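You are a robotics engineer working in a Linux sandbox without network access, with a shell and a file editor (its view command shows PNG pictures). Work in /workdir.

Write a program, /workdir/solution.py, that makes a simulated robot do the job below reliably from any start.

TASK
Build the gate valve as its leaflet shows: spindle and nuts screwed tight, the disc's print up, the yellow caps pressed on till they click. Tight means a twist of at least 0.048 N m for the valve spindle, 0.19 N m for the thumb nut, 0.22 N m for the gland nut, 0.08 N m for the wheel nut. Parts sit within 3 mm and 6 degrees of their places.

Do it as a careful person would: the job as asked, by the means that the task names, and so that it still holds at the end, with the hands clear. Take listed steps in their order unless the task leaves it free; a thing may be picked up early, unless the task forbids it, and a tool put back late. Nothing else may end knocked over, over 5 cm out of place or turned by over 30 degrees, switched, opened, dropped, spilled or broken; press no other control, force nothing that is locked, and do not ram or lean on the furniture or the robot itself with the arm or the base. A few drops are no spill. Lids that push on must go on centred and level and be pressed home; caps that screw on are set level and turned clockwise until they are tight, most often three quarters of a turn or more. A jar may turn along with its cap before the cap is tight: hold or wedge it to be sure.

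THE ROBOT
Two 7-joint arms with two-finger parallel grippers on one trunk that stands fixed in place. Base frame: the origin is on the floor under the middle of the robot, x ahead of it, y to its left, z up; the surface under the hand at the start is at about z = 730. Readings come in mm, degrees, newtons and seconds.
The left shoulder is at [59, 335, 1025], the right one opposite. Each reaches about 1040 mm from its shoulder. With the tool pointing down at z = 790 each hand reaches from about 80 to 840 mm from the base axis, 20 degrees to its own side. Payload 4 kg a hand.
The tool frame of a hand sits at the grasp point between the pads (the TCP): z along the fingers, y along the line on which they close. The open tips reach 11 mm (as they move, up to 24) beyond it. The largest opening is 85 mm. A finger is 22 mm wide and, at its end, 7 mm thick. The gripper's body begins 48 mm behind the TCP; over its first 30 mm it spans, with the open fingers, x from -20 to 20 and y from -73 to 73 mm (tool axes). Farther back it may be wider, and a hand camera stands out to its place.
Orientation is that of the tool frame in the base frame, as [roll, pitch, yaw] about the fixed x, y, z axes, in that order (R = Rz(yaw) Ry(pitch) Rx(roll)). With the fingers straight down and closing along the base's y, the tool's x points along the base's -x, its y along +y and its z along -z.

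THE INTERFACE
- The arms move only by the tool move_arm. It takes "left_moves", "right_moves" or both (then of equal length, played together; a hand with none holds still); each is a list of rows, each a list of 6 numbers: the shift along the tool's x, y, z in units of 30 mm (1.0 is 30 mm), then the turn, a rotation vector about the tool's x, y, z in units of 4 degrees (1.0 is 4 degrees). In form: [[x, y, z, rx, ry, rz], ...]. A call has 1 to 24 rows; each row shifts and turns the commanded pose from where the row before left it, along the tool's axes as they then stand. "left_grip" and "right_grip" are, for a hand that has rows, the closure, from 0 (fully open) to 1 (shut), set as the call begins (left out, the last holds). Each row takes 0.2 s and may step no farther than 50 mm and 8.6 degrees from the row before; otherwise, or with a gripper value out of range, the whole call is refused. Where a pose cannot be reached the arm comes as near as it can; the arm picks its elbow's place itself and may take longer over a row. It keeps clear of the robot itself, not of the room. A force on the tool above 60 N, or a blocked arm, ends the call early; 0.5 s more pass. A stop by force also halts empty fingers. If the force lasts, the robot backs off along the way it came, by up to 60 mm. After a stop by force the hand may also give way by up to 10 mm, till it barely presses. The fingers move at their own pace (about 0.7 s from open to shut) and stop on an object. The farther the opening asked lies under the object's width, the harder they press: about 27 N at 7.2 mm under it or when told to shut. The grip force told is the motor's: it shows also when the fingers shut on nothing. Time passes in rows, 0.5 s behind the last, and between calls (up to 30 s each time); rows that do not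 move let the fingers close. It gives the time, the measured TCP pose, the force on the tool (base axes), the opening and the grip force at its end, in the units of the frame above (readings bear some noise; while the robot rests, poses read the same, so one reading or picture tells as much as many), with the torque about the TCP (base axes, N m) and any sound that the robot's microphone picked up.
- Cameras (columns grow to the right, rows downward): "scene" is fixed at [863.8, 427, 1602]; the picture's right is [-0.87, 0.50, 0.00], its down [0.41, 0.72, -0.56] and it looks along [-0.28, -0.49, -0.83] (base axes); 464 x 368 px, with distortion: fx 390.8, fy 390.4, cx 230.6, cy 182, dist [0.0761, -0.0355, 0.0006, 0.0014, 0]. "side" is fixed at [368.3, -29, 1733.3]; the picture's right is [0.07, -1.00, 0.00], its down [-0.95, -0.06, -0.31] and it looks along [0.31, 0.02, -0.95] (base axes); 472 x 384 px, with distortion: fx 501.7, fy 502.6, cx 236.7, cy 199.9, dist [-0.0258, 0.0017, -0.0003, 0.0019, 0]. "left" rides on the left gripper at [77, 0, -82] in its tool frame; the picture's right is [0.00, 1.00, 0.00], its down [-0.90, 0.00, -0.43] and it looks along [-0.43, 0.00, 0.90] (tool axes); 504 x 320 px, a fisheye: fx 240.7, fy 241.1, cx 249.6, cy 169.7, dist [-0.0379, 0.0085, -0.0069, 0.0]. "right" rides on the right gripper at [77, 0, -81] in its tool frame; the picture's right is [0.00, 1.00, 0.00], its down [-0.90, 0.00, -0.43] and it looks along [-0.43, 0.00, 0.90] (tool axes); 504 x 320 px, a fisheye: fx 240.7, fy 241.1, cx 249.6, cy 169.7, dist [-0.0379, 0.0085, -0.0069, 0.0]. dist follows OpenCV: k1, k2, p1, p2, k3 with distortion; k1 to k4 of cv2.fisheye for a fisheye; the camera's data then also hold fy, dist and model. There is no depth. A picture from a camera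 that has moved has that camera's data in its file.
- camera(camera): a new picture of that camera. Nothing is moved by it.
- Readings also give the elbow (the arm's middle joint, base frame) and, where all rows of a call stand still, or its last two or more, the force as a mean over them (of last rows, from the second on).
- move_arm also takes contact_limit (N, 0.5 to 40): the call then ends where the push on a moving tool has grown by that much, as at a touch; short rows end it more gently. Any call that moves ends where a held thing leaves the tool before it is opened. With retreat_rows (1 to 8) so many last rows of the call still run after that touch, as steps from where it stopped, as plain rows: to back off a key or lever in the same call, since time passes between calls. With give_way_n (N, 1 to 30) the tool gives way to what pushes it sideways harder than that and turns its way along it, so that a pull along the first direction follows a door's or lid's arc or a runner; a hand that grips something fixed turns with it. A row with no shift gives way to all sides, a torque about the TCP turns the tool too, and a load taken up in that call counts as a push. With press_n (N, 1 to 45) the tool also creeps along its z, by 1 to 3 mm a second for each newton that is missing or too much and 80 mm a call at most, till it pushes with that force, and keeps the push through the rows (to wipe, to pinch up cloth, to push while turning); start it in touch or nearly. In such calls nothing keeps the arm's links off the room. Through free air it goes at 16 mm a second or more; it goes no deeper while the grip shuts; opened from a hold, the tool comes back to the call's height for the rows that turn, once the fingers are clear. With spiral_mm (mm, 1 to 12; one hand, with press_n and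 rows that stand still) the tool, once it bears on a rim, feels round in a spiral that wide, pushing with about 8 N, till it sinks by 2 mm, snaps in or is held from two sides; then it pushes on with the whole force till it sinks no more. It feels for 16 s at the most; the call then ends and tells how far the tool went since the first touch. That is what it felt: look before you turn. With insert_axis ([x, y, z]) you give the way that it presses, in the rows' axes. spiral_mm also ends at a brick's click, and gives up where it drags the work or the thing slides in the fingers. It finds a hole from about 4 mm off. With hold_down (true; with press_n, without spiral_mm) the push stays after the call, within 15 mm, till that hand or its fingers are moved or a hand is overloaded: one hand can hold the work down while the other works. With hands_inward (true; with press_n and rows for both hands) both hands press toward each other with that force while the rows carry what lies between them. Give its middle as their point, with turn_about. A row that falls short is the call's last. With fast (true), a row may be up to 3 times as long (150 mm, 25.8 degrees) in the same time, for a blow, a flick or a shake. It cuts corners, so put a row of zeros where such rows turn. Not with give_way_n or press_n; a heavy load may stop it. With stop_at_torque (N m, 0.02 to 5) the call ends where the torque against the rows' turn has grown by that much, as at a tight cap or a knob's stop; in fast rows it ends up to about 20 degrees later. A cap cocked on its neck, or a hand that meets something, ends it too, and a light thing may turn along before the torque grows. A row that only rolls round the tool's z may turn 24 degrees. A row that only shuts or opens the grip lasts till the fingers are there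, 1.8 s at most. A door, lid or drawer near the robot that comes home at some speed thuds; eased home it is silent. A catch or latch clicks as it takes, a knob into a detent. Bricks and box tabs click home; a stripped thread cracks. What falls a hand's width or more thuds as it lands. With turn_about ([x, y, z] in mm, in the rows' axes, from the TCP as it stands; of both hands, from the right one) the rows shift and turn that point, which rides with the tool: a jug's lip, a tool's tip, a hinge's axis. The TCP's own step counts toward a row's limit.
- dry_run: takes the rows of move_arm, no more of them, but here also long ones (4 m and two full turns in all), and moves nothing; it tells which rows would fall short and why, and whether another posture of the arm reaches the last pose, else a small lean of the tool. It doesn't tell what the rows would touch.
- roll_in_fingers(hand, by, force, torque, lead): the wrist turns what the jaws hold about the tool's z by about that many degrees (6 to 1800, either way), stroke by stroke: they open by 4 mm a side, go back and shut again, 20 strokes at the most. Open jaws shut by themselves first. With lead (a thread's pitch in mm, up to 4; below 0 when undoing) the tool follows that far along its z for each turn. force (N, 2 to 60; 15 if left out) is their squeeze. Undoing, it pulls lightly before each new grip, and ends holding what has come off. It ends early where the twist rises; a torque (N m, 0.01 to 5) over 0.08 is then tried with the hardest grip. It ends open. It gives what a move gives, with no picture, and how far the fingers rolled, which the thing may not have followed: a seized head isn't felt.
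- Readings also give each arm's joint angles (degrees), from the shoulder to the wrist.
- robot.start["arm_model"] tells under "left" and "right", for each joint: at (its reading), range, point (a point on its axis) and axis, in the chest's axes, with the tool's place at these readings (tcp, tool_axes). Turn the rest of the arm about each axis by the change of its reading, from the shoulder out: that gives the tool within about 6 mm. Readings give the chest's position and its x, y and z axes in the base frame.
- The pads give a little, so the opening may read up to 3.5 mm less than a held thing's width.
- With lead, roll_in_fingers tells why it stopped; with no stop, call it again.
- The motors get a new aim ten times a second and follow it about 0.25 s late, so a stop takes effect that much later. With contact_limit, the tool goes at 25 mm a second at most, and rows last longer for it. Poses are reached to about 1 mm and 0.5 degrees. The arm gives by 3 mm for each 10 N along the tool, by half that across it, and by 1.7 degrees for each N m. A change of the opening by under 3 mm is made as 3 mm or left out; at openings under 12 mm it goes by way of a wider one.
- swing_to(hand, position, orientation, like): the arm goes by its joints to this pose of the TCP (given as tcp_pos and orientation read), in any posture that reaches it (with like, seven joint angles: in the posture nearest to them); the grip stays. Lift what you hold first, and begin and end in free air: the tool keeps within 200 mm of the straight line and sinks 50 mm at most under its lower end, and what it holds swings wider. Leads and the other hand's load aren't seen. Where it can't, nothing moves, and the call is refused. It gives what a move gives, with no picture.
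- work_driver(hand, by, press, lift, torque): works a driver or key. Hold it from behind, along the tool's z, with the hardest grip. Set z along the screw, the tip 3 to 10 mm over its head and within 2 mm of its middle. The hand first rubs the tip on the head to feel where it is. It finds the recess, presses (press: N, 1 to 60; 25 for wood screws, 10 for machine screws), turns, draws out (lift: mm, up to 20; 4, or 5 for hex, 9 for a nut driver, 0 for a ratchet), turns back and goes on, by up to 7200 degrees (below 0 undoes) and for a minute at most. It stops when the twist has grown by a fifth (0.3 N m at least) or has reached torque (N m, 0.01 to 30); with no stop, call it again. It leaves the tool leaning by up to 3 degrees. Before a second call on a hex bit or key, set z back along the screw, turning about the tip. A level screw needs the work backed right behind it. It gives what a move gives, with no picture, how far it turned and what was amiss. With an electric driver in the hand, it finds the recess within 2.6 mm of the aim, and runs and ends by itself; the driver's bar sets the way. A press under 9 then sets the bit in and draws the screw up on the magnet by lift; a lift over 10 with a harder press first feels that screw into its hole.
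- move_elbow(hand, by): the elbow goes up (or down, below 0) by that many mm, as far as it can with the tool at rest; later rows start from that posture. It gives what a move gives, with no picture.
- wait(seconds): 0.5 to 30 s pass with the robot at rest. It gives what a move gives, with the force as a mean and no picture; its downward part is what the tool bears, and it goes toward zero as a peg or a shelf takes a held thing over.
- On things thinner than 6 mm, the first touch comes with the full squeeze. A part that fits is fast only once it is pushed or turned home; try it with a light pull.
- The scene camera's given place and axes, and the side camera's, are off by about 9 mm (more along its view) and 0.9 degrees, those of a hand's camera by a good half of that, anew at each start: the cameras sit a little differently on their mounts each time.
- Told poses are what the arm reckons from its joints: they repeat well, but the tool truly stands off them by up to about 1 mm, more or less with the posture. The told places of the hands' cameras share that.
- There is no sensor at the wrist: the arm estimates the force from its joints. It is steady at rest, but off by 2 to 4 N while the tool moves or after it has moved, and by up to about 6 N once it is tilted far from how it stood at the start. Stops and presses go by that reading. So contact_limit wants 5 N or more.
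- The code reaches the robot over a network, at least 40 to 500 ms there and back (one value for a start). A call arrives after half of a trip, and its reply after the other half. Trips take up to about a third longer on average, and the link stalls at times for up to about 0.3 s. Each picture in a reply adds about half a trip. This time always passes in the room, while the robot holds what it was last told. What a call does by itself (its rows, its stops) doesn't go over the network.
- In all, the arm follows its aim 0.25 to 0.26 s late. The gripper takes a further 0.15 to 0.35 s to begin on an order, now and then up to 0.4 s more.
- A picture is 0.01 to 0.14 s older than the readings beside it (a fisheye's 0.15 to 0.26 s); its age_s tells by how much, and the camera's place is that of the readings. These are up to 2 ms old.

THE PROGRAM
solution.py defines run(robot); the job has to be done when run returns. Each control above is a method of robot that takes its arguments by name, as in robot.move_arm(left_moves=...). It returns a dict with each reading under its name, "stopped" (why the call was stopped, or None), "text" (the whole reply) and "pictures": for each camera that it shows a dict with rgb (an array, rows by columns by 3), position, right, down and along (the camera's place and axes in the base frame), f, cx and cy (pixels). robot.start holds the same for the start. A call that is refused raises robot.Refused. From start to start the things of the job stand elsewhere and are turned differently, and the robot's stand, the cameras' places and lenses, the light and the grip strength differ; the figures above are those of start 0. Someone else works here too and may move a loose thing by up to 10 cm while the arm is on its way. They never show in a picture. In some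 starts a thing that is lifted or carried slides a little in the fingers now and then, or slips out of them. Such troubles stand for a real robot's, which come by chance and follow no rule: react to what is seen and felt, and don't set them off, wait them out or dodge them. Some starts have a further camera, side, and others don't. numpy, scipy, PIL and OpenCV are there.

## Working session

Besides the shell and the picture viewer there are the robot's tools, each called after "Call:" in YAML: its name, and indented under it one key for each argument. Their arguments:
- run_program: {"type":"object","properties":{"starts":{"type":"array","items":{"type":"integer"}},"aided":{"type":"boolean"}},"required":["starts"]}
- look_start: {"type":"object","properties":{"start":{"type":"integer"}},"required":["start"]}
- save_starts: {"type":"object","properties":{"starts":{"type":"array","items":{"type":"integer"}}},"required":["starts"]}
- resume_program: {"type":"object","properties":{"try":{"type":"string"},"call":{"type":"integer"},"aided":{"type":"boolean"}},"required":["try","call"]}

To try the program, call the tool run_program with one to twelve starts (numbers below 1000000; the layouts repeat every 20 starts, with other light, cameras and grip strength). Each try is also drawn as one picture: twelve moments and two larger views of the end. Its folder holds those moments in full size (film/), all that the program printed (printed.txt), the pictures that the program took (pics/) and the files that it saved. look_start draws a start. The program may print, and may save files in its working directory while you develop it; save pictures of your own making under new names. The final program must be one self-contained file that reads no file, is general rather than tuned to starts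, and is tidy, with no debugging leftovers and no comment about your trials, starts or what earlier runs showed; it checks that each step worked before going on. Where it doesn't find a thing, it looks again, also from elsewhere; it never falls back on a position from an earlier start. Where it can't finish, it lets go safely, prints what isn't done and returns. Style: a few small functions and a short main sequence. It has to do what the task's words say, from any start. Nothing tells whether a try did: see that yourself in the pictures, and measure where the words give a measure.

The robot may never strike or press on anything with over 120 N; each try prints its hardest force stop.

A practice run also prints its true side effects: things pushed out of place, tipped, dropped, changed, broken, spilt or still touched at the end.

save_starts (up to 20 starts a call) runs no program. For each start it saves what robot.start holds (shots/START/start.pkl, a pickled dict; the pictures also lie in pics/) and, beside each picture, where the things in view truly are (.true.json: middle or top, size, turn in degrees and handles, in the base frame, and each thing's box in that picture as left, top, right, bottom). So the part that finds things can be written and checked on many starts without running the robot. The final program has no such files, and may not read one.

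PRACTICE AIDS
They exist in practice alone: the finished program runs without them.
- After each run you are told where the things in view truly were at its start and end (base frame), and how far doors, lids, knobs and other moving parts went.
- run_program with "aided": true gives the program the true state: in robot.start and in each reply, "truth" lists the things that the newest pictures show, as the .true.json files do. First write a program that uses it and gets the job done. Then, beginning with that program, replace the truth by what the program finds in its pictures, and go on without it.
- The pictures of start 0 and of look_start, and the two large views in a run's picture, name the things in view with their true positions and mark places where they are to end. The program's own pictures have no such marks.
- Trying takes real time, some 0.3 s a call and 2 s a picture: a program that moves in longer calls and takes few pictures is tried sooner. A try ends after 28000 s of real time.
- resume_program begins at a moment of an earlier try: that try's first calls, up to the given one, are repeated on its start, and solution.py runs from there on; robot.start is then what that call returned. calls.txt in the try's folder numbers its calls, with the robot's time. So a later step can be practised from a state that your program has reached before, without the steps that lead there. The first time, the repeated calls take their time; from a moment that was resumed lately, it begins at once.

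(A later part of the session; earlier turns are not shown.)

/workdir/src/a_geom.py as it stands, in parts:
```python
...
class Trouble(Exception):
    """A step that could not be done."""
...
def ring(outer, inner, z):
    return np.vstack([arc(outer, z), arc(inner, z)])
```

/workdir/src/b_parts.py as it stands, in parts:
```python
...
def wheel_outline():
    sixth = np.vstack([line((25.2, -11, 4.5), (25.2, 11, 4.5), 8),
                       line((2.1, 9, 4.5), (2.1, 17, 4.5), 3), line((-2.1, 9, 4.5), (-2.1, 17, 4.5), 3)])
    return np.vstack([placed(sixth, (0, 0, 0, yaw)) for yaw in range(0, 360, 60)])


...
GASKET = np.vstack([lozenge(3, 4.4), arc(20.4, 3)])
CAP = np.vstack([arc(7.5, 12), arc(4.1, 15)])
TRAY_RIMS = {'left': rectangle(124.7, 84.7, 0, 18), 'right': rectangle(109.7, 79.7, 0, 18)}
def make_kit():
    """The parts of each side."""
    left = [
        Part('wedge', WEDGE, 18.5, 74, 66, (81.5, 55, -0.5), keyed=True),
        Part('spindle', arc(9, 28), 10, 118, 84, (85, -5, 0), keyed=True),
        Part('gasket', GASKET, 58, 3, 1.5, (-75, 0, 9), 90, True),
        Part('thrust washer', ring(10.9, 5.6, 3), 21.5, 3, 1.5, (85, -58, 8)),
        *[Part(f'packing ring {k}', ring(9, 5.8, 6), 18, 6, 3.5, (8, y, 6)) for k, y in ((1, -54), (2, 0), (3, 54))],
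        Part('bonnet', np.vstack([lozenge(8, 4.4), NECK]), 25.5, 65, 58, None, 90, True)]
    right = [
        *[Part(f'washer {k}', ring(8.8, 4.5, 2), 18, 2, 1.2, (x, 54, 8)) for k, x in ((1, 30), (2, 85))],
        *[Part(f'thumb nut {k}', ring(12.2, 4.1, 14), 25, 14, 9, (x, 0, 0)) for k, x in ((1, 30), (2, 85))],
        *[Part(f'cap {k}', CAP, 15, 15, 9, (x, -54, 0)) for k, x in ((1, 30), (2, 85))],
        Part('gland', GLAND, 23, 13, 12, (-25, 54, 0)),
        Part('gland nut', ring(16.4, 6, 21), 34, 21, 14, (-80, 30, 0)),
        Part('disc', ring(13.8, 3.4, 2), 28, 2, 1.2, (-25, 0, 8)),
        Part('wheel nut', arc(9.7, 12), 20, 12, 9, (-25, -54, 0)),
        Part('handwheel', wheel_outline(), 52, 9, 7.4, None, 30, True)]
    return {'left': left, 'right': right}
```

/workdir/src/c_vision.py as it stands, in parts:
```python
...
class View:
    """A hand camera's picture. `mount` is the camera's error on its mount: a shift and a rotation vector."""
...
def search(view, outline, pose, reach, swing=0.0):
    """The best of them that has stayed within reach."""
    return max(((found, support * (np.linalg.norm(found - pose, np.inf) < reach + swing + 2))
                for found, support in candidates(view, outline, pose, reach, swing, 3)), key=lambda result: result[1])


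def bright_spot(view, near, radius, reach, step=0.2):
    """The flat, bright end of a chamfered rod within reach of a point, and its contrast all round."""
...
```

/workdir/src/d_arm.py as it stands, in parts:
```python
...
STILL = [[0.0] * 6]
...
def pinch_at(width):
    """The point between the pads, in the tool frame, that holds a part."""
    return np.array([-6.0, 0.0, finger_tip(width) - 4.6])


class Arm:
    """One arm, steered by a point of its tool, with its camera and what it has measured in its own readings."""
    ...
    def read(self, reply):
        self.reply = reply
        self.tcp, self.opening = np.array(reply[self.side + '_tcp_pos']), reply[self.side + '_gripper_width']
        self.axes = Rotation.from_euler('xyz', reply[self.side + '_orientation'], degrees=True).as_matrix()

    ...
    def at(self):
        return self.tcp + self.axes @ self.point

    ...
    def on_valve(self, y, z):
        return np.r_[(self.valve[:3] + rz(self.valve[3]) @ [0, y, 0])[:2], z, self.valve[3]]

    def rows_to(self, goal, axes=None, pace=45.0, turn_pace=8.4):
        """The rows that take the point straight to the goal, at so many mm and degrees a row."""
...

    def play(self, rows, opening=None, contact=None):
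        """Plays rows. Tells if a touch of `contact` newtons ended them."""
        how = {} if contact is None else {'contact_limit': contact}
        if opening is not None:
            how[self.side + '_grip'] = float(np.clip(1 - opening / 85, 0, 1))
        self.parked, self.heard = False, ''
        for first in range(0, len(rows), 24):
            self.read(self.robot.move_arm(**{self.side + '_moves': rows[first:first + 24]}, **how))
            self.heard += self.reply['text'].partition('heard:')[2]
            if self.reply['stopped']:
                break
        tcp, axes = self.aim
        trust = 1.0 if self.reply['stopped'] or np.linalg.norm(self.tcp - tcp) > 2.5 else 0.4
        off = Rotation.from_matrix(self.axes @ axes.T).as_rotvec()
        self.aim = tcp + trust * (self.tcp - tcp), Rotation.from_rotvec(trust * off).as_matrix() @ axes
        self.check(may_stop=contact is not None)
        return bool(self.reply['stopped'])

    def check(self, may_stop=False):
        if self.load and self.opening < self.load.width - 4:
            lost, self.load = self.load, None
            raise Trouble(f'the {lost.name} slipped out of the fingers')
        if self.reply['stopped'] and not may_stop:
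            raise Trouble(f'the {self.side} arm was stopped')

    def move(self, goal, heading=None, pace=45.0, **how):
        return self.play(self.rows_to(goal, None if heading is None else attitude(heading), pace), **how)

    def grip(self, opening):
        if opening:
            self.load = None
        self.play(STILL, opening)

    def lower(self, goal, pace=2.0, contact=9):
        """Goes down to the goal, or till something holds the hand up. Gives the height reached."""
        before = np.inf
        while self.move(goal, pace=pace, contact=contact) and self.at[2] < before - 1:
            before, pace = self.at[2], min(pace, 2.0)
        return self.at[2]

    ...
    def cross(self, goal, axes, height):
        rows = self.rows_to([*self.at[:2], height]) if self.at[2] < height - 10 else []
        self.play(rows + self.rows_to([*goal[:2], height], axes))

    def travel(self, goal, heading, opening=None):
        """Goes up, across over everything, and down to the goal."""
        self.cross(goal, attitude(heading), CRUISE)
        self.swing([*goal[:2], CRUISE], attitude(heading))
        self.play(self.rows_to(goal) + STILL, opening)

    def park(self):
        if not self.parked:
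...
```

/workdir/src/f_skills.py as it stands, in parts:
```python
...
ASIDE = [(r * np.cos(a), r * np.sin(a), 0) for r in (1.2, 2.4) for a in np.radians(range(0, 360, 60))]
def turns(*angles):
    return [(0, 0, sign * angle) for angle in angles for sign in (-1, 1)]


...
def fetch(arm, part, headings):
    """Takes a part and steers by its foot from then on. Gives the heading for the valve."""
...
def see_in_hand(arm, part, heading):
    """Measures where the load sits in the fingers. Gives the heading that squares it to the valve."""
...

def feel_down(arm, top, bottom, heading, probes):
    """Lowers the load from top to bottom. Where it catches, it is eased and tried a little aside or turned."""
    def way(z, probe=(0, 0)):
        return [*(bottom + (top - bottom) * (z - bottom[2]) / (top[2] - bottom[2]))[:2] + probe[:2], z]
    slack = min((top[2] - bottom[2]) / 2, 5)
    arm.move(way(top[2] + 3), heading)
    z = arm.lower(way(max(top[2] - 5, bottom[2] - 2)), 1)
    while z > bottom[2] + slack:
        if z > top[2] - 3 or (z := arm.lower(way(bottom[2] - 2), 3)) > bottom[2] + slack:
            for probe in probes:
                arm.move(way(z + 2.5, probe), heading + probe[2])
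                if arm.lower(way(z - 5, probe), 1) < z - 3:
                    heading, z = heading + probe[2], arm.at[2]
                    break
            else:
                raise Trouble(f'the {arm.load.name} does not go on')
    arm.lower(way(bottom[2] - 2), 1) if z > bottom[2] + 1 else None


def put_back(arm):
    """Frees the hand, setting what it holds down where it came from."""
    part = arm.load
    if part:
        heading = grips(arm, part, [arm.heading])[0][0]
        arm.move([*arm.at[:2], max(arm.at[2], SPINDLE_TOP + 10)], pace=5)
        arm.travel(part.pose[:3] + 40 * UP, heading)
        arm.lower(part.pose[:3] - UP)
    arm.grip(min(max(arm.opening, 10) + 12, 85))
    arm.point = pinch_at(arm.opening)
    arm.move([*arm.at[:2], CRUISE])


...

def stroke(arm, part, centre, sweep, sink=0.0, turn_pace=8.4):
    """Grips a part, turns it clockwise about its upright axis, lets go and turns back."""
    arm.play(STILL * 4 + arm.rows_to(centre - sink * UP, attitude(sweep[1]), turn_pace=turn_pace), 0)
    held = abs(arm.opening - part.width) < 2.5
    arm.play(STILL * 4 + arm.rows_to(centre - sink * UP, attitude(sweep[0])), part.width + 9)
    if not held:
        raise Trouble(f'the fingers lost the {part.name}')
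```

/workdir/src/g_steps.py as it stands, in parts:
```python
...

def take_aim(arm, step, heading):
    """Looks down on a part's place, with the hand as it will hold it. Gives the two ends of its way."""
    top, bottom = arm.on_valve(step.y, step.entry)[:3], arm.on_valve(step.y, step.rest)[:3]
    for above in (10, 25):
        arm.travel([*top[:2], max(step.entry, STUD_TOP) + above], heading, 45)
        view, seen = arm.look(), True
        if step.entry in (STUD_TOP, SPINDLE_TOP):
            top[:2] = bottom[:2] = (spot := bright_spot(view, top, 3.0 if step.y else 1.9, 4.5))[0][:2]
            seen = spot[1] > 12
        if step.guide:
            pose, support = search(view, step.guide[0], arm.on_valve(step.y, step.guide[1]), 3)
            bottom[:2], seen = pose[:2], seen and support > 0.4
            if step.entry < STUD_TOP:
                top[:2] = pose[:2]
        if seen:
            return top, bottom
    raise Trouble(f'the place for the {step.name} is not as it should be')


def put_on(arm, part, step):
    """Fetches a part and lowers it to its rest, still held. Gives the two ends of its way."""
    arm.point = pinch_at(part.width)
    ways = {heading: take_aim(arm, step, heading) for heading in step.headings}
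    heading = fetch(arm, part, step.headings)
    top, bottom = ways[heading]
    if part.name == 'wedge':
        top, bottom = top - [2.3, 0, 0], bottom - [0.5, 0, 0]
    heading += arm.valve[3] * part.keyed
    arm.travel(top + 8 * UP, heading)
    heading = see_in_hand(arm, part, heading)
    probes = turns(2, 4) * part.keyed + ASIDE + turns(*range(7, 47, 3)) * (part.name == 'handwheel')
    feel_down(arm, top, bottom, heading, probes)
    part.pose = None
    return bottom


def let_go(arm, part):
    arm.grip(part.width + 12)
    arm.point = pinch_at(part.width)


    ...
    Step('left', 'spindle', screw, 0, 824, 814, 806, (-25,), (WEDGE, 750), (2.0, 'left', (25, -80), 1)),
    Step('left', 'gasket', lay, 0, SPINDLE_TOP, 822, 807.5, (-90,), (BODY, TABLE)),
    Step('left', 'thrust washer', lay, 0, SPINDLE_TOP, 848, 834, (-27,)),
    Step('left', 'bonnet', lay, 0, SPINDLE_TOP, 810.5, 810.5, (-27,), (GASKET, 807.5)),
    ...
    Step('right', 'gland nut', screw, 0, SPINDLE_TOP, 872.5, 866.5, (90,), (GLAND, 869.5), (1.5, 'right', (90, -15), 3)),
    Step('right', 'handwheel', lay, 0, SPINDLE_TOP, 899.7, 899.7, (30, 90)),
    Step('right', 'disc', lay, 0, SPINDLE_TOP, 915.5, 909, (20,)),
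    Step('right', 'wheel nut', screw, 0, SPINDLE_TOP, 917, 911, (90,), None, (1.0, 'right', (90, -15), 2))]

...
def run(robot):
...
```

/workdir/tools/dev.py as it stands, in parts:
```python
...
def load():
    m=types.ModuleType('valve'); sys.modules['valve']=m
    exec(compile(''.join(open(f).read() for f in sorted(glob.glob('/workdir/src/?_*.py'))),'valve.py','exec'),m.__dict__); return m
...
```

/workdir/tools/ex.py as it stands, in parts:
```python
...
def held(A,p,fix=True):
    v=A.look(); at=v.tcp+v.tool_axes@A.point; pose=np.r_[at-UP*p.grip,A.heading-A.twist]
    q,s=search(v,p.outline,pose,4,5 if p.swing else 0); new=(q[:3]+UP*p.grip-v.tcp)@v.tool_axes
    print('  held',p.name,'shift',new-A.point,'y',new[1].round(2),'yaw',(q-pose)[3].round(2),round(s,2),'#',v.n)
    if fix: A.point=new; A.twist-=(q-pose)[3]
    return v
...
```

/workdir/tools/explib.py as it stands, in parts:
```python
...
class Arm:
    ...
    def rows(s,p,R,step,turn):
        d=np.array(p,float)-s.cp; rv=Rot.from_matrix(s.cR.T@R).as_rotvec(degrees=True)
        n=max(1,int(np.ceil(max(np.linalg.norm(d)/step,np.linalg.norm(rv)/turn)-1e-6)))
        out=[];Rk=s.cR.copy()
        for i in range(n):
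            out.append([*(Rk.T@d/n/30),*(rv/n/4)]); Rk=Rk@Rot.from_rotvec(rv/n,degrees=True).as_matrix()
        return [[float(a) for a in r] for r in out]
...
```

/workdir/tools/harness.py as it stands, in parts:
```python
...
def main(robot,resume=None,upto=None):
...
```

```bash
cd /workdir; for s in 22 23 24; do sed -n '/==== 2/,/==== 3/p' runs/034_start$s/trace.txt | cut -c1-130 | awk 'NR<16 || /PRINT|check/'; done; cat > tools/tr.py <<'E'
import sys,glob,pickle
# tr.py run name-part from to : truth of parts at each look
r,name=sys.argv[1:3]; a,b=(int(x) for x in sys.argv[3:5]); last=None
for f in sorted(glob.glob(f'/workdir/runs/{r}/t[0-9]*.pkl')):
    n=int(f[-8:-4])
    if a<=n<=b:
        s=[(x['name'][-7:],*[int(c) for c in x['centre']],int(x['yaw']),x['tilt']) for x in pickle.load(open(f,'rb')) if any(k in x['name'] for k in name.split(','))]
        if s and s!=last: print(n,s); last=s
E
for s in 22 23 24; do python3 tools/tr.py 034_start$s gasket 130 300; done
```

```text
#136 t367 ==== 2 gasket
#140 t376 bright_spot v140 d[ 3.  -0.2] c25
#140 t376 search take_aim v140 d[-0.45  0.14  0.    0.  ] s0.93
#145 t390 search approach v145 d[-0.55  0.36  0.    0.01] s1.00
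#150 t398 fetch gasket w58.1 h-95 point[-6.73 -0.   16.3 ] later-90
#154 t406 search see_in_hand v154 d[-0.59 -0.06  0.    0.15] s0.76
#156 t410 lower feel_down z918.1 (-0.9) xy[0.16 0.97] F[-0.5 -2.5 -0.3]
#159 t418 lower feel_down z846.4 (+26.4) xy[ 0.44 -0.13] F[-1.4  0.   0.1] STOP
#161 t421 lower feel_down z847.0 (+5.6) xy[ 0.6  -0.44] F[ 0.5 -1.3  5.8]
#163 t423 lower feel_down z842.8 (+1.4) xy[ 0.41 -0.21] F[-1.7 -2.2  1.8]
#165 t427 lower feel_down z829.3 (+9.3) xy[0.93 2.17] F[-0.2  0.8  1.9] STOP
#168 t432 lower feel_down z829.0 (+4.7) xy[-0.13  2.07] F[-0.6 -2.3 -0.1] STOP
#170 t435 lower feel_down z830.1 (+5.8) xy[2.08 1.93] F[1.4 3.5 4.2]
#172 t438 lower feel_down z828.6 (+4.3) xy[-0.87  1.09] F[-6.5  8.9  8.7]
#174 t440 lower feel_down z828.0 (+3.7) xy[ 0.49 -1.87] F[0.6 1.9 5. ]
#198 t470 PRINT the gasket does not go on; trying again
#267 t599 search check_seat v267 d[ 0.09  2.86  0.   -0.39] s0.44
#136 t344 ==== 2 gasket
#140 t354 bright_spot v140 d[3.6 0.6] c27
#140 t354 search take_aim v140 d[-0.75  0.63  0.    0.  ] s0.90
#145 t365 search approach v145 d[-0.07 -0.1   0.    0.09] s1.00
#150 t373 fetch gasket w58.1 h-90 point[-7.21  0.   16.07] later-90
#154 t379 search see_in_hand v154 d[-0.5  -0.04  0.   -0.16] s0.90
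#156 t383 lower feel_down z918.3 (-0.7) xy[0.11 0.14] F[-1.8  0.8  2. ]
#161 t396 lower feel_down z832.7 (+12.7) xy[0.81 0.91] F[-2.6  2.4  2.2] STOP
#163 t399 lower feel_down z832.6 (+4.9) xy[0.11 0.23] F[-8.5  6.5  5.8]
#165 t401 lower feel_down z831.3 (+3.6) xy[ 1.49 -0.43] F[-4.8  3.3  6.5]
#167 t404 lower feel_down z830.6 (+2.9) xy[-0.52 -1.41] F[-7.4  2.2  4.8]
#169 t406 lower feel_down z831.3 (+3.6) xy[ 3.63 -0.48] F[ 8.2 -3.4  3.4]
#171 t409 lower feel_down z829.5 (+1.8) xy[-1.34 -0.65] F[ 6.6 -3.4  3.6]
#173 t412 lower feel_down z829.1 (+9.1) xy[ 0.21 -0.51] F[-0.7  0.4  1.9] STOP
#175 t415 lower feel_down z829.0 (+4.9) xy[ 0.19 -0.7 ] F[-5.7  0.5  6.6]
#187 t429 search check_seat v187 d[1.93 2.77 0.   3.48] s0.54
#136 t372 ==== 2 gasket
#140 t382 bright_spot v140 d[-3.8  2.4] c51
#140 t382 search take_aim v140 d[0.09 0.91 0.   0.  ] s0.89
#145 t396 search approach v145 d[-1.15  0.12  0.   -0.08] s1.00
#150 t404 fetch gasket w58.0 h-98 point[-6.72 -0.   16.46] later-90
#154 t413 search see_in_hand v154 d[-0.56 -0.59  0.   -0.24] s0.84
#156 t417 lower feel_down z919.5 (+0.5) xy[-0.63 -0.08] F[1.4 1.6 0.9]
#160 t429 lower feel_down z828.9 (+8.9) xy[-0.01  1.75] F[ 0.5 -1.4  3.2] STOP
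#162 t432 lower feel_down z829.5 (+5.6) xy[-0.92  1.31] F[-4.4  5.   6.8]
#164 t435 lower feel_down z829.3 (+5.4) xy[1.09 0.95] F[-2.4  6.6 10.3]
#166 t438 lower feel_down z828.3 (+4.4) xy[-0.29 -0.57] F[-3.8  7.4 12.1]
#168 t441 lower feel_down z828.2 (+4.3) xy[ 1.54 -2.41] F[ 4.  -1.9 10.2]
#170 t444 lower feel_down z827.7 (+3.8) xy[-2.   -2.13] F[ 0.4 -4.5 11.4]
#172 t446 lower feel_down z827.7 (+3.8) xy[-1.29 -2.86] F[-2.2 -9.9 11.1]
#174 t449 lower feel_down z827.8 (+3.9) xy[-0.59 -2.78] F[  2.5 -17.9  10.4]
#188 t468 search check_seat v188 d[1.61 4.1  0.   2.05] s0.52
140 [(' gasket', 585, 266, 758, -95, 0)]
154 [(' gasket', 743, -21, 933, -90, 0)]
209 [(' gasket', 585, 272, 758, -95, 0)]
223 [(' gasket', 744, -21, 933, -90, 1)]
267 [(' gasket', 742, -17, 831, -87, 20)]
140 [(' gasket', 610, 230, 758, -90, 0)]
154 [(' gasket', 744, -20, 933, -90, 1)]
187 [(' gasket', 741, -18, 831, -89, 20)]
140 [(' gasket', 578, 241, 758, -98, 0)]
154 [(' gasket', 736, -19, 934, -90, 0)]
188 [(' gasket', 743, -17, 831, -86, 20)]
```

```bash
cd /workdir; python3 - <<'E'
d=open('src/d_arm.py').read()
i=d.index('    def play(self'); j=d.index('    def check(self')
d=d[:i]+'''    def play(self, rows, opening=None, contact=None):
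        """Plays rows. Tells if a touch of `contact` newtons ended them."""
        how = {} if contact is None else {'contact_limit': contact}
        if opening is not None:
            how[self.side + '_grip'] = float(np.clip(1 - opening / 85, 0, 1))
        self.parked, self.heard = False, ''
        for first in range(0, len(rows), 24):
            self.read(self.robot.move_arm(**{self.side + '_moves': rows[first:first + 24]}, **how))
            self.heard += self.reply['text'].partition('heard:')[2]
            if self.reply['stopped']:
                way = self.aim[1] @ rows[-1][:3]
                if contact is not None and way.any():           # the aim stays on the rows' line
                    self.aim = self.aim[0] + way * (way @ (self.tcp - self.aim[0])) / (way @ way), self.aim[1]
                else:
                    self.settle(1.0)
                break
        self.check(may_stop=contact is not None)
        return bool(self.reply['stopped'])

    def settle(self, trust=0.4):
        """Moves the reckoned aim toward the measured pose."""
        tcp, axes = self.aim
        trust = 1.0 if np.linalg.norm(self.tcp - tcp) > 2.5 else trust
        off = Rotation.from_matrix(self.axes @ axes.T).as_rotvec()
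        self.aim = tcp + trust * (self.tcp - tcp), Rotation.from_rotvec(trust * off).as_matrix() @ axes

'''+d[j:]
d=d.replace('''    def grip(self, opening):
        if opening:
            self.load = None
        self.play(STILL, opening)
''','''    def grip(self, opening):
        if opening > self.opening:                              # opening makes the measured pose the aim
            self.load = None
            self.settle(1.0)
        self.play(STILL, opening)
''')
d=d.replace('''        self.play(rows + self.rows_to([*goal[:2], height], axes))
''','''        self.play(rows + self.rows_to([*goal[:2], height], axes))
        self.settle()
''')
d=d.replace('''        self.play(self.rows_to(goal) + STILL, opening)
''','''        self.play(self.rows_to(goal) + STILL, opening)
        self.settle()
''')
open('src/d_arm.py','w').write(d)

f=open('src/f_skills.py').read()
f=f.replace('''    held = abs(arm.opening - part.width) < 2.5
''','''    held = abs(arm.opening - part.width) < 2.5
    arm.settle(1.0)
''')
i=f.index('def feel_down'); j=f.index('def put_back')
f=f[:i]+'''def feel_down(arm, top, bottom, heading, probes):
    """Lowers the load from top to bottom. Where it catches, it is eased and tried a little aside or turned."""
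    def way(z, probe=(0, 0)):
        return [*(bottom + (top - bottom) * (z - bottom[2]) / (top[2] - bottom[2]))[:2] + probe[:2], z]

    def descend(z):
        if z > top[2] - 3 and (z := arm.lower(way(top[2] - 5), 1)) > top[2] - 3:
            return z
        return arm.lower(way(bottom[2] - 2), 3 if z > bottom[2] + 20 else 1.5)

    arm.move(way(top[2] + 3), heading)
    z = descend(top[2])
    while z > bottom[2] + min((top[2] - bottom[2]) / 2, 5):
        for probe in probes:
            arm.move(way(z + 2.5, probe), heading + probe[2])
            if arm.lower(way(z - 4.5, probe), 1) < z - 3:
                heading += probe[2]
                break
        else:
            raise Trouble(f'the {arm.load.name} does not go on')
        z = descend(arm.at[2])


'''+f[j:]
f=f.replace('''def stroke(''','''def right_spindle(arm):
    """Stands the spindle upright, which may lean while the bonnet is off, by pinching it from two sides."""
    centre = arm.on_valve(0, 897)
    arm.point = pinch_at(10)
    arm.travel(centre, -90, 45)
    for heading in (-90, 0):
        arm.move(centre, heading)
        arm.grip(0)
        if abs(arm.opening - 10) > 2.5:
            raise Trouble('the spindle is not felt in its place')
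        arm.grip(36)


def stroke(''')
open('src/f_skills.py','w').write(f)

g=open('src/g_steps.py').read()
i=g.index('def take_aim'); j=g.index('def let_go')
g=g[:i]+'''def take_aim(arm, step, heading):
    """Looks down on a part's place, with the hand as it will hold it. Gives the two ends of its way."""
    outline, foot = step.guide or (None, None)
    for above in (10, 30):
        arm.travel(arm.on_valve(step.y, max(step.entry, STUD_TOP) + above), heading, 45)
        view, centre, support = arm.look(), arm.on_valve(step.y, step.entry), 0
        if step.guide:
            centre, support = search(view, outline, arm.on_valve(step.y, foot), 4, 6 * (step.name == 'disc'))
        top, bottom = np.r_[centre[:2], step.entry], np.r_[centre[:2], step.rest]
        if step.entry == STUD_TOP:
            top, contrast = bright_spot(view, top, 3.0, 4)
            bottom[:2], support = top[:2], contrast / 40
        elif step.entry == SPINDLE_TOP and step.seat > STUD_TOP:
            tip, contrast = bright_spot(view, top, 1.9, 2.5)
            top = tip if contrast > 25 else top
            bottom[:2] = top[:2] if step.seat > 890 else bottom[:2]
        if support > 0.4:
            return top, bottom
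    raise Trouble(f'the place for the {step.name} is not as it should be')


def put_on(arm, part, step):
    """Fetches a part and lowers it to its rest, still held. Gives the place of its axis."""
    if part.name in ('thrust washer', 'bonnet'):
        right_spindle(arm)
    arm.point = pinch_at(part.width)
    ways = {heading: take_aim(arm, step, heading) for heading in step.headings}
    heading = fetch(arm, part, step.headings)
    top, bottom = ways[heading]
    if part.name == 'wedge':                  # it leans in its tray, and so in the fingers
        arm.valve[:2] = top[:2]
        top, bottom = top - [2.3, 0, 0], bottom - [0.5, 0, 0]
    heading += arm.valve[3] * part.keyed
    arm.travel(top + 8 * UP, heading)
    heading = see_in_hand(arm, part, heading)
    probes = turns(2, 4) * part.keyed + ASIDE + turns(*range(7, 47, 3)) * (part.name == 'handwheel')
    feel_down(arm, top, bottom, heading, probes)
    part.pose = None
    return arm.valve if part.name == 'spindle' else bottom


'''+g[j:]
g=g.replace("SPINDLE_TOP, 822, 807.5, (-90,)","SPINDLE_TOP, 837, 807.5, (-90,)")
g=g.replace("SPINDLE_TOP, 848, 834, (-27,))","SPINDLE_TOP, 860, 834, (-27,), (GASKET, 807.5))")
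g=g.replace("899.7, 899.7, (30, 90))","899.7, 899.7, (30, 90), (GLAND_NUT, 866.5))")
g=g.replace("915.5, 909, (20,))","915.5, 909, (20,), (WHEEL, 900))")
g=g.replace("917, 911, (90,), None,","917, 911, (90,), (DISC, 909),")
open('src/g_steps.py','w').write(g)
b=open('src/b_parts.py').read()
b=b.replace("CAP = np.vstack","GLAND_NUT, WHEEL, DISC = ring(16.4, 6, 21), wheel_outline(), ring(13.8, 3.4, 2)\nCAP = np.vstack")
b=b.replace("'gland nut', ring(16.4, 6, 21)","'gland nut', GLAND_NUT").replace("'disc', ring(13.8, 3.4, 2)","'disc', DISC").replace("'handwheel', wheel_outline()","'handwheel', WHEEL")
open('src/b_parts.py','w').write(b)
E
cat > tools/mock.py <<'E'
"""kinematic stand-in for the robot, to catch plain mistakes and to count the time"""
import sys; sys.path.insert(0,'/workdir/tools')
import dev,pickle,numpy as np,types
from scipy.spatial.transform import Rotation as Ro
m=dev.load() if len(sys.argv)<2 else __import__('importlib').machinery.SourceFileLoader('s',sys.argv[1]).load_module()
S=pickle.load(open('/workdir/shots/0/start.pkl','rb'))
class Mock:
    class Refused(Exception): pass
    def __init__(s):
        s.start=S; s.t=0; s.n=0; s.p={h:np.array(S[h+'_tcp_pos']) for h in('left','right')}; s.R={h:Ro.from_euler('xyz',S[h+'_orientation'],degrees=True).as_matrix() for h in s.p}; s.w={h:85. for h in s.p}; s.width=10; s.pics=0
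    def rep(s):
        s.n+=1; r={'stopped':None,'text':'heard: snap','pictures':S['pictures']}
        for h in s.p: r[h+'_tcp_pos']=s.p[h].tolist(); r[h+'_orientation']=Ro.from_matrix(s.R[h]).as_euler('xyz',degrees=True).tolist(); r[h+'_gripper_width']=s.w[h]; r[h+'_force']=[0,0,0]
        return r
    def move_arm(s,**k):
        h='left' if 'left_moves' in k else 'right'; rows=k[h+'_moves']; assert 1<=len(rows)<=24
        import json; json.dumps(k)
        for r in rows:
            d=np.array(r[:3])*30; a=np.array(r[3:])*4; assert np.linalg.norm(d)<=50*(3 if k.get('fast') else 1) and np.linalg.norm(a)<=8.6*(3 if k.get('fast') else 1),(d,a)
            s.p[h]=s.p[h]+s.R[h]@d; s.R[h]=s.R[h]@Ro.from_rotvec(a,degrees=True).as_matrix(); s.t+=max(.2,np.linalg.norm(d)/25 if 'contact_limit' in k else 0)
        s.t+=.8
        if h+'_grip' in k:
            s.w[h]=85*(1-k[h+'_grip'])
            if s.w[h]==0: s.w[h]=10 if sys._getframe(3).f_code.co_name=='right_spindle' else s.width
        return s.rep()
    def swing_to(s,hand,position,orientation,like): s.p[hand]=np.array(position); s.R[hand]=Ro.from_euler('xyz',orientation,degrees=True).as_matrix(); s.t+=1.2; return s.rep()
    def camera(s,camera): s.pics+=1; s.t+=.4; return s.rep()
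r=Mock()
def look(arm):
    r.camera(arm.side); v=m.View(S['pictures'][arm.side],arm.camera_in_tool,arm.opening,arm.mount); v.tcp,v.tool_axes=arm.tcp,arm.axes; return v
m.Arm.look=look
m.search=lambda v,o,p,*a,**k:(np.array(p,float),1.0); m.candidates=lambda v,o,p,*a:[(np.array(p,float),1.0)]; m.bright_spot=lambda v,p,*a:(np.array(p[:3],float),100)
def cal(arm,views,tray,valve): arm.tray,arm.valve=tray,valve; return True
m.calibrate=cal
do=m.do
def d(arms,step):
    r.width=next(p for p in arms[step.side].parts if p.name==step.name).width; t=r.t; do(arms,step); print(step.name,round(r.t-t),end='; ')
m.do=d; m.run(r); print('\n',r.t,r.n,r.pics)
E
python3 tools/mock.py
```

```text
wedge 40; spindle 224; gasket 43; thrust washer 50; bonnet 59; washer 1 43; washer 2 36; thumb nut 1 372; thumb nut 2 358; cap 1 47; cap 2 45; packing ring 1 48; packing ring 2 42; packing ring 3 42; gland 43; gland nut 265; handwheel 50; disc 34; wheel nut 302; 
 2217.0000000000955 913 81
```

```bash
cd /workdir; cat > solution.py <<'E'
import sys; sys.path.insert(0,'/workdir/tools')
import harness
def run(robot): harness.main(robot)
E
```

```text
(no output)
```

Call:
run_program:
  starts: [26,27,28,29,30,43]
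  aided: true

```text
start 26: the program ran to its end; ended at 947 s after 372 calls; force stops 0; side effects: none; picture: runs/035_start26/film.png
truly, at the start (base frame, mm): gate wedge middle [768.0, 299.0, 785.0], turned -99.0 degrees; thrust washer middle [752.0, 187.0, 757.0], turned -99.0 degrees; bonnet gasket middle [603.0, 269.0, 758.0], turned -99.0 degrees; valve bonnet middle [586.0, 14.0, 762.0], turned -79.0 degrees; bonnet washer middle [755.0, -248.0, 757.0], turned -100.0 degrees; bonnet washer middle [701.0, -239.0, 757.0], turned -100.0 degrees; packing ring middle [693.0, 310.0, 757.0], turned -99.0 degrees; packing ring middle [685.0, 257.0, 757.0], turned -99.0 degrees; packing ring middle [677.0, 203.0, 757.0], turned -99.0 degrees; packing gland middle [647.0, -229.0, 754.0], turned -100.0 degrees; spare handwheel middle [619.0, -120.0, 734.0], turned -57.0 degrees; wheel disc middle [637.0, -282.0, 757.0], turned -100.0 degrees; valve spindle middle [760.0, 240.0, 807.0], turned -99.0 degrees; thumb nut middle [746.0, -301.0, 755.0], turned -100.0 degrees; stud cap middle [736.0, -355.0, 755.0], turned -100.0 degrees; thumb nut middle [691.0, -292.0, 755.0], turned -100.0 degrees
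truly, at the end (base frame, mm): gate wedge middle [740.0, -21.0, 787.0], turned -90.0 degrees; thrust washer middle [740.0, -21.0, 835.0], turned -72.0 degrees; bonnet gasket middle [740.0, -21.0, 809.0], turned -90.0 degrees; valve bonnet middle [740.0, -21.0, 843.0], turned -90.0 degrees; bonnet washer middle [740.0, -75.0, 821.0], turned -79.0 degrees; bonnet washer middle [740.0, 34.0, 821.0], turned -139.0 degrees; packing ring middle [693.0, 310.0, 757.0], turned -99.0 degrees; packing ring middle [685.0, 257.0, 757.0], turned -99.0 degrees; packing ring middle [677.0, 203.0, 757.0], turned -99.0 degrees; packing gland middle [647.0, -229.0, 754.0], turned -100.0 degrees; spare handwheel middle [619.0, -120.0, 734.0], turned -57.0 degrees; wheel disc middle [637.0, -282.0, 757.0], turned -100.0 degrees; valve spindle middle [740.0, -21.0, 865.0], turned -90.0 degrees; thumb nut middle [746.0, -301.0, 755.0], turned -100.0 degrees; stud cap middle [736.0, -355.0, 755.0], turned -100.0 degrees; thumb nut middle [740.0, 34.0, 834.0], turned -65.0 degrees
#367 Stopped: the fingers lost the thumb nut 1. Not done: thumb nut 1, thumb nut 2, cap 1, cap 2, packing ring 1, packing ring 2, packing ring 3, gland, gland nut, handwheel, disc, wheel nut.
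end #372 t947

start 27: the program ran to its end; ended at 944 s after 500 calls; force stops 0; side effects: none; picture: runs/035_start27/film.png
truly, at the start (base frame, mm): gate wedge middle [727.0, 290.0, 785.0], turned -89.0 degrees; thrust washer middle [731.0, 177.0, 757.0], turned -89.0 degrees; bonnet gasket middle [570.0, 232.0, 758.0], turned -89.0 degrees; valve bonnet middle [568.0, 44.0, 762.0], turned -78.0 degrees; bonnet washer middle [755.0, -301.0, 757.0], turned -125.0 degrees; bonnet washer middle [710.0, -270.0, 757.0], turned -125.0 degrees; packing ring middle [652.0, 288.0, 757.0], turned -89.0 degrees; packing ring middle [653.0, 234.0, 757.0], turned -89.0 degrees; packing ring middle [654.0, 180.0, 757.0], turned -89.0 degrees; packing gland middle [665.0, -238.0, 754.0], turned -125.0 degrees; spare handwheel middle [575.0, -90.0, 734.0], turned -100.0 degrees; wheel disc middle [634.0, -283.0, 757.0], turned -125.0 degrees; valve spindle middle [730.0, 230.0, 807.0], turned -89.0 degrees; thumb nut middle [724.0, -346.0, 755.0], turned -125.0 degrees; stud cap middle [694.0, -390.0, 755.0], turned -125.0 degrees; thumb nut middle [679.0, -314.0, 755.0], turned -125.0 degrees
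truly, at the end (base frame, mm): gate wedge middle [740.0, -20.0, 787.0], turned -90.0 degrees; thrust washer middle [737.0, -20.0, 835.0], turned -86.0 degrees; bonnet gasket middle [740.0, -20.0, 809.0], turned -90.0 degrees; valve bonnet middle [567.0, 44.0, 762.0], turned -85.0 degrees; bonnet washer middle [755.0, -301.0, 757.0], turned -125.0 degrees; bonnet washer middle [710.0, -270.0, 757.0], turned -125.0 degrees; packing ring middle [652.0, 288.0, 757.0], turned -89.0 degrees; packing ring middle [653.0, 234.0, 757.0], turned -89.0 degrees; packing ring middle [654.0, 180.0, 757.0], turned -89.0 degrees; packing gland middle [665.0, -238.0, 754.0], turned -125.0 degrees; spare handwheel middle [575.0, -90.0, 734.0], turned -100.0 degrees; wheel disc middle [634.0, -283.0, 757.0], turned -125.0 degrees; valve spindle middle [736.0, -20.0, 865.0], turned -90.0 degrees; thumb nut middle [724.0, -346.0, 755.0], turned -125.0 degrees; stud cap middle [694.0, -390.0, 755.0], turned -125.0 degrees; thumb nut middle [679.0, -314.0, 755.0], turned -125.0 degrees
#268 the bonnet does not go on; trying again
#339 the bonnet does not go on; trying again
#413 the bonnet does not go on; trying again
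#488 the bonnet does not go on
#495 Stopped: the bonnet could not be put on. Not done: bonnet, washer 1, washer 2, thumb nut 1, thumb nut 2, cap 1, cap 2, packing ring 1, packing ring 2, packing ring 3, gland, gland nut, handwheel, disc, wheel nut.
end #500 t944

start 28: the program ran to its end; ended at 935 s after 389 calls; force stops 0; side effects: none; picture: runs/035_start28/film.png
truly, at the start (base frame, mm): gate wedge middle [738.0, 317.0, 785.0], turned -76.0 degrees; thrust washer middle [768.0, 208.0, 757.0], turned -76.0 degrees; bonnet gasket middle [598.0, 225.0, 758.0], turned -76.0 degrees; valve bonnet middle [567.0, 19.0, 762.0], turned -92.0 degrees; bonnet washer middle [761.0, -239.0, 757.0], turned -97.0 degrees; bonnet washer middle [706.0, -233.0, 757.0], turned -97.0 degrees; packing ring middle [665.0, 298.0, 757.0], turned -76.0 degrees; packing ring middle [679.0, 245.0, 757.0], turned -76.0 degrees; packing ring middle [692.0, 193.0, 757.0], turned -76.0 degrees; packing gland middle [652.0, -226.0, 754.0], turned -97.0 degrees; spare handwheel middle [566.0, -112.0, 734.0], turned -74.0 degrees; wheel disc middle [645.0, -280.0, 757.0], turned -97.0 degrees; valve spindle middle [754.0, 260.0, 807.0], turned -76.0 degrees; thumb nut middle [755.0, -293.0, 755.0], turned -97.0 degrees; stud cap middle [748.0, -346.0, 755.0], turned -97.0 degrees; thumb nut middle [700.0, -286.0, 755.0], turned -97.0 degrees
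truly, at the end (base frame, mm): gate wedge middle [740.0, -21.0, 787.0], turned -90.0 degrees; thrust washer middle [768.0, 208.0, 757.0], turned -76.0 degrees; bonnet gasket middle [598.0, 225.0, 758.0], turned -76.0 degrees; valve bonnet middle [567.0, 19.0, 762.0], turned -92.0 degrees; bonnet washer middle [761.0, -239.0, 757.0], turned -97.0 degrees; bonnet washer middle [706.0, -233.0, 757.0], turned -97.0 degrees; packing ring middle [665.0, 298.0, 757.0], turned -76.0 degrees; packing ring middle [679.0, 245.0, 757.0], turned -76.0 degrees; packing ring middle [692.0, 193.0, 757.0], turned -76.0 degrees; packing gland middle [652.0, -226.0, 754.0], turned -97.0 degrees; spare handwheel middle [566.0, -112.0, 734.0], turned -74.0 degrees; wheel disc middle [645.0, -280.0, 757.0], turned -97.0 degrees; valve spindle middle [736.0, -20.0, 865.0], turned -89.0 degrees; thumb nut middle [755.0, -293.0, 755.0], turned -97.0 degrees; stud cap middle [748.0, -346.0, 755.0], turned -97.0 degrees; thumb nut middle [700.0, -286.0, 755.0], turned -97.0 degrees
#191 the gasket does not go on; trying again
#253 the gasket does not go on; trying again
#315 the gasket does not go on; trying again
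#377 the gasket does not go on
#384 Stopped: the gasket could not be put on. Not done: gasket, thrust washer, bonnet, washer 1, washer 2, thumb nut 1, thumb nut 2, cap 1, cap 2, packing ring 1, packing ring 2, packing ring 3, gland, gland nut, handwheel, disc, wheel nut.
end #389 t935

start 29: the program ran to its end; ended at 879 s after 358 calls; force stops 0; side effects: none; picture: runs/035_start29/film.png
truly, at the start (base frame, mm): gate wedge middle [771.0, 298.0, 785.0], turned -86.0 degrees; thrust washer middle [780.0, 185.0, 757.0], turned -86.0 degrees; bonnet gasket middle [616.0, 231.0, 758.0], turned -86.0 degrees; valve bonnet middle [572.0, 24.0, 762.0], turned -59.0 degrees; bonnet washer middle [761.0, -217.0, 757.0], turned -98.0 degrees; bonnet washer middle [706.0, -209.0, 757.0], turned -98.0 degrees; packing ring middle [695.0, 291.0, 757.0], turned -86.0 degrees; packing ring middle [699.0, 237.0, 757.0], turned -86.0 degrees; packing ring middle [703.0, 184.0, 757.0], turned -86.0 degrees; packing gland middle [652.0, -201.0, 754.0], turned -98.0 degrees; spare handwheel middle [610.0, -112.0, 734.0], turned -73.0 degrees; wheel disc middle [644.0, -255.0, 757.0], turned -98.0 degrees; valve spindle middle [776.0, 238.0, 807.0], turned -86.0 degrees; thumb nut middle [753.0, -271.0, 755.0], turned -98.0 degrees; stud cap middle [745.0, -324.0, 755.0], turned -98.0 degrees; thumb nut middle [698.0, -263.0, 755.0], turned -98.0 degrees
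truly, at the end (base frame, mm): gate wedge middle [740.0, -20.0, 787.0], turned -90.0 degrees; thrust washer middle [740.0, -20.0, 835.0], turned -78.0 degrees; bonnet gasket middle [740.0, -20.0, 809.0], turned -90.0 degrees; valve bonnet middle [741.0, -21.0, 843.0], turned -90.0 degrees; bonnet washer middle [740.0, -74.0, 821.0], turned -101.0 degrees; bonnet washer middle [740.0, 34.0, 821.0], turned -137.0 degrees; packing ring middle [695.0, 291.0, 757.0], turned -86.0 degrees; packing ring middle [699.0, 237.0, 757.0], turned -86.0 degrees; packing ring middle [703.0, 184.0, 757.0], turned -86.0 degrees; packing gland middle [652.0, -201.0, 754.0], turned -98.0 degrees; spare handwheel middle [610.0, -112.0, 734.0], turned -73.0 degrees; wheel disc middle [644.0, -255.0, 757.0], turned -98.0 degrees; valve spindle middle [741.0, -20.0, 865.0], turned -90.0 degrees; thumb nut middle [753.0, -271.0, 755.0], turned -98.0 degrees; stud cap middle [745.0, -324.0, 755.0], turned -98.0 degrees; thumb nut middle [740.0, 34.0, 835.0], turned 153.0 degrees
#353 Stopped: the fingers lost the thumb nut 1. Not done: thumb nut 1, thumb nut 2, cap 1, cap 2, packing ring 1, packing ring 2, packing ring 3, gland, gland nut, handwheel, disc, wheel nut.
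end #358 t879

start 30: the program ran to its end; ended at 1142 s after 492 calls; force stops 0; side effects: none; picture: runs/035_start30/film.png
truly, at the start (base frame, mm): gate wedge middle [743.0, 337.0, 785.0], turned -73.0 degrees; thrust washer middle [777.0, 229.0, 757.0], turned -73.0 degrees; bonnet gasket middle [607.0, 238.0, 758.0], turned -73.0 degrees; valve bonnet middle [569.0, 50.0, 762.0], turned -77.0 degrees; bonnet washer middle [721.0, -216.0, 757.0], turned -86.0 degrees; bonnet washer middle [666.0, -220.0, 757.0], turned -86.0 degrees; packing ring middle [671.0, 314.0, 757.0], turned -73.0 degrees; packing ring middle [686.0, 262.0, 757.0], turned -73.0 degrees; packing ring middle [702.0, 210.0, 757.0], turned -73.0 degrees; packing gland middle [611.0, -224.0, 754.0], turned -86.0 degrees; spare handwheel middle [577.0, -82.0, 734.0], turned -62.0 degrees; wheel disc middle [615.0, -278.0, 757.0], turned -86.0 degrees; valve spindle middle [761.0, 279.0, 807.0], turned -73.0 degrees; thumb nut middle [725.0, -270.0, 755.0], turned -86.0 degrees; stud cap middle [729.0, -323.0, 755.0], turned -86.0 degrees; thumb nut middle [670.0, -274.0, 755.0], turned -86.0 degrees
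truly, at the end (base frame, mm): gate wedge middle [740.0, -20.0, 787.0], turned -90.0 degrees; thrust washer middle [741.0, -20.0, 835.0], turned -91.0 degrees; bonnet gasket middle [739.0, -20.0, 809.0], turned -90.0 degrees; valve bonnet middle [741.0, -20.0, 843.0], turned -90.0 degrees; bonnet washer middle [740.0, -74.0, 821.0], turned -59.0 degrees; bonnet washer middle [740.0, 34.0, 821.0], turned -153.0 degrees; packing ring middle [671.0, 314.0, 757.0], turned -73.0 degrees; packing ring middle [686.0, 262.0, 757.0], turned -73.0 degrees; packing ring middle [702.0, 210.0, 757.0], turned -73.0 degrees; packing gland middle [611.0, -224.0, 754.0], turned -86.0 degrees; spare handwheel middle [577.0, -82.0, 734.0], turned -62.0 degrees; wheel disc middle [615.0, -278.0, 757.0], turned -86.0 degrees; valve spindle middle [741.0, -20.0, 865.0], turned -90.0 degrees; thumb nut middle [725.0, -270.0, 755.0], turned -86.0 degrees; stud cap middle [729.0, -323.0, 755.0], turned -86.0 degrees; thumb nut middle [740.0, 34.0, 836.0], turned -82.0 degrees
#294 the bonnet does not go on; trying again
#487 Stopped: the left arm was stopped. Not done: thumb nut 1, thumb nut 2, cap 1, cap 2, packing ring 1, packing ring 2, packing ring 3, gland, gland nut, handwheel, disc, wheel nut.
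end #492 t1142

start 43: the program ran to its end; ended at 1008 s after 513 calls; force stops 0; side effects: none; picture: runs/035_start43/film.png
truly, at the start (base frame, mm): gate wedge middle [769.0, 284.0, 785.0], turned -90.0 degrees; thrust washer middle [769.0, 171.0, 757.0], turned -90.0 degrees; bonnet gasket middle [610.0, 230.0, 758.0], turned -90.0 degrees; valve bonnet middle [616.0, 26.0, 762.0], turned -88.0 degrees; bonnet washer middle [789.0, -251.0, 757.0], turned -93.0 degrees; bonnet washer middle [734.0, -248.0, 757.0], turned -93.0 degrees; packing ring middle [693.0, 283.0, 757.0], turned -90.0 degrees; packing ring middle [693.0, 229.0, 757.0], turned -90.0 degrees; packing ring middle [692.0, 175.0, 757.0], turned -90.0 degrees; packing gland middle [679.0, -245.0, 754.0], turned -93.0 degrees; spare handwheel middle [563.0, -108.0, 734.0], turned -68.0 degrees; wheel disc middle [676.0, -299.0, 757.0], turned -93.0 degrees; valve spindle middle [770.0, 224.0, 807.0], turned -90.0 degrees; thumb nut middle [786.0, -305.0, 755.0], turned -93.0 degrees; stud cap middle [783.0, -358.0, 755.0], turned -93.0 degrees; thumb nut middle [731.0, -302.0, 755.0], turned -93.0 degrees
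truly, at the end (base frame, mm): gate wedge middle [740.0, -20.0, 787.0], turned -90.0 degrees; thrust washer middle [737.0, -21.0, 835.0], turned -74.0 degrees; bonnet gasket middle [741.0, -20.0, 809.0], turned -90.0 degrees; valve bonnet middle [650.0, -27.0, 762.0], turned -85.0 degrees; bonnet washer middle [789.0, -251.0, 757.0], turned -93.0 degrees; bonnet washer middle [734.0, -248.0, 757.0], turned -93.0 degrees; packing ring middle [693.0, 283.0, 757.0], turned -90.0 degrees; packing ring middle [693.0, 229.0, 757.0], turned -90.0 degrees; packing ring middle [692.0, 175.0, 757.0], turned -90.0 degrees; packing gland middle [679.0, -245.0, 754.0], turned -93.0 degrees; spare handwheel middle [563.0, -108.0, 734.0], turned -68.0 degrees; wheel disc middle [676.0, -299.0, 757.0], turned -93.0 degrees; valve spindle middle [736.0, -20.0, 865.0], turned -90.0 degrees; thumb nut middle [786.0, -305.0, 755.0], turned -93.0 degrees; stud cap middle [783.0, -358.0, 755.0], turned -93.0 degrees; thumb nut middle [731.0, -302.0, 755.0], turned -93.0 degrees
#286 the bonnet does not go on; trying again
#361 the bonnet does not go on; trying again
#431 the bonnet does not go on; trying again
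#501 the bonnet does not go on
#508 Stopped: the bonnet could not be put on. Not done: bonnet, washer 1, washer 2, thumb nut 1, thumb nut 2, cap 1, cap 2, packing ring 1, packing ring 2, packing ring 3, gland, gland nut, handwheel, disc, wheel nut.
end #513 t1008
```

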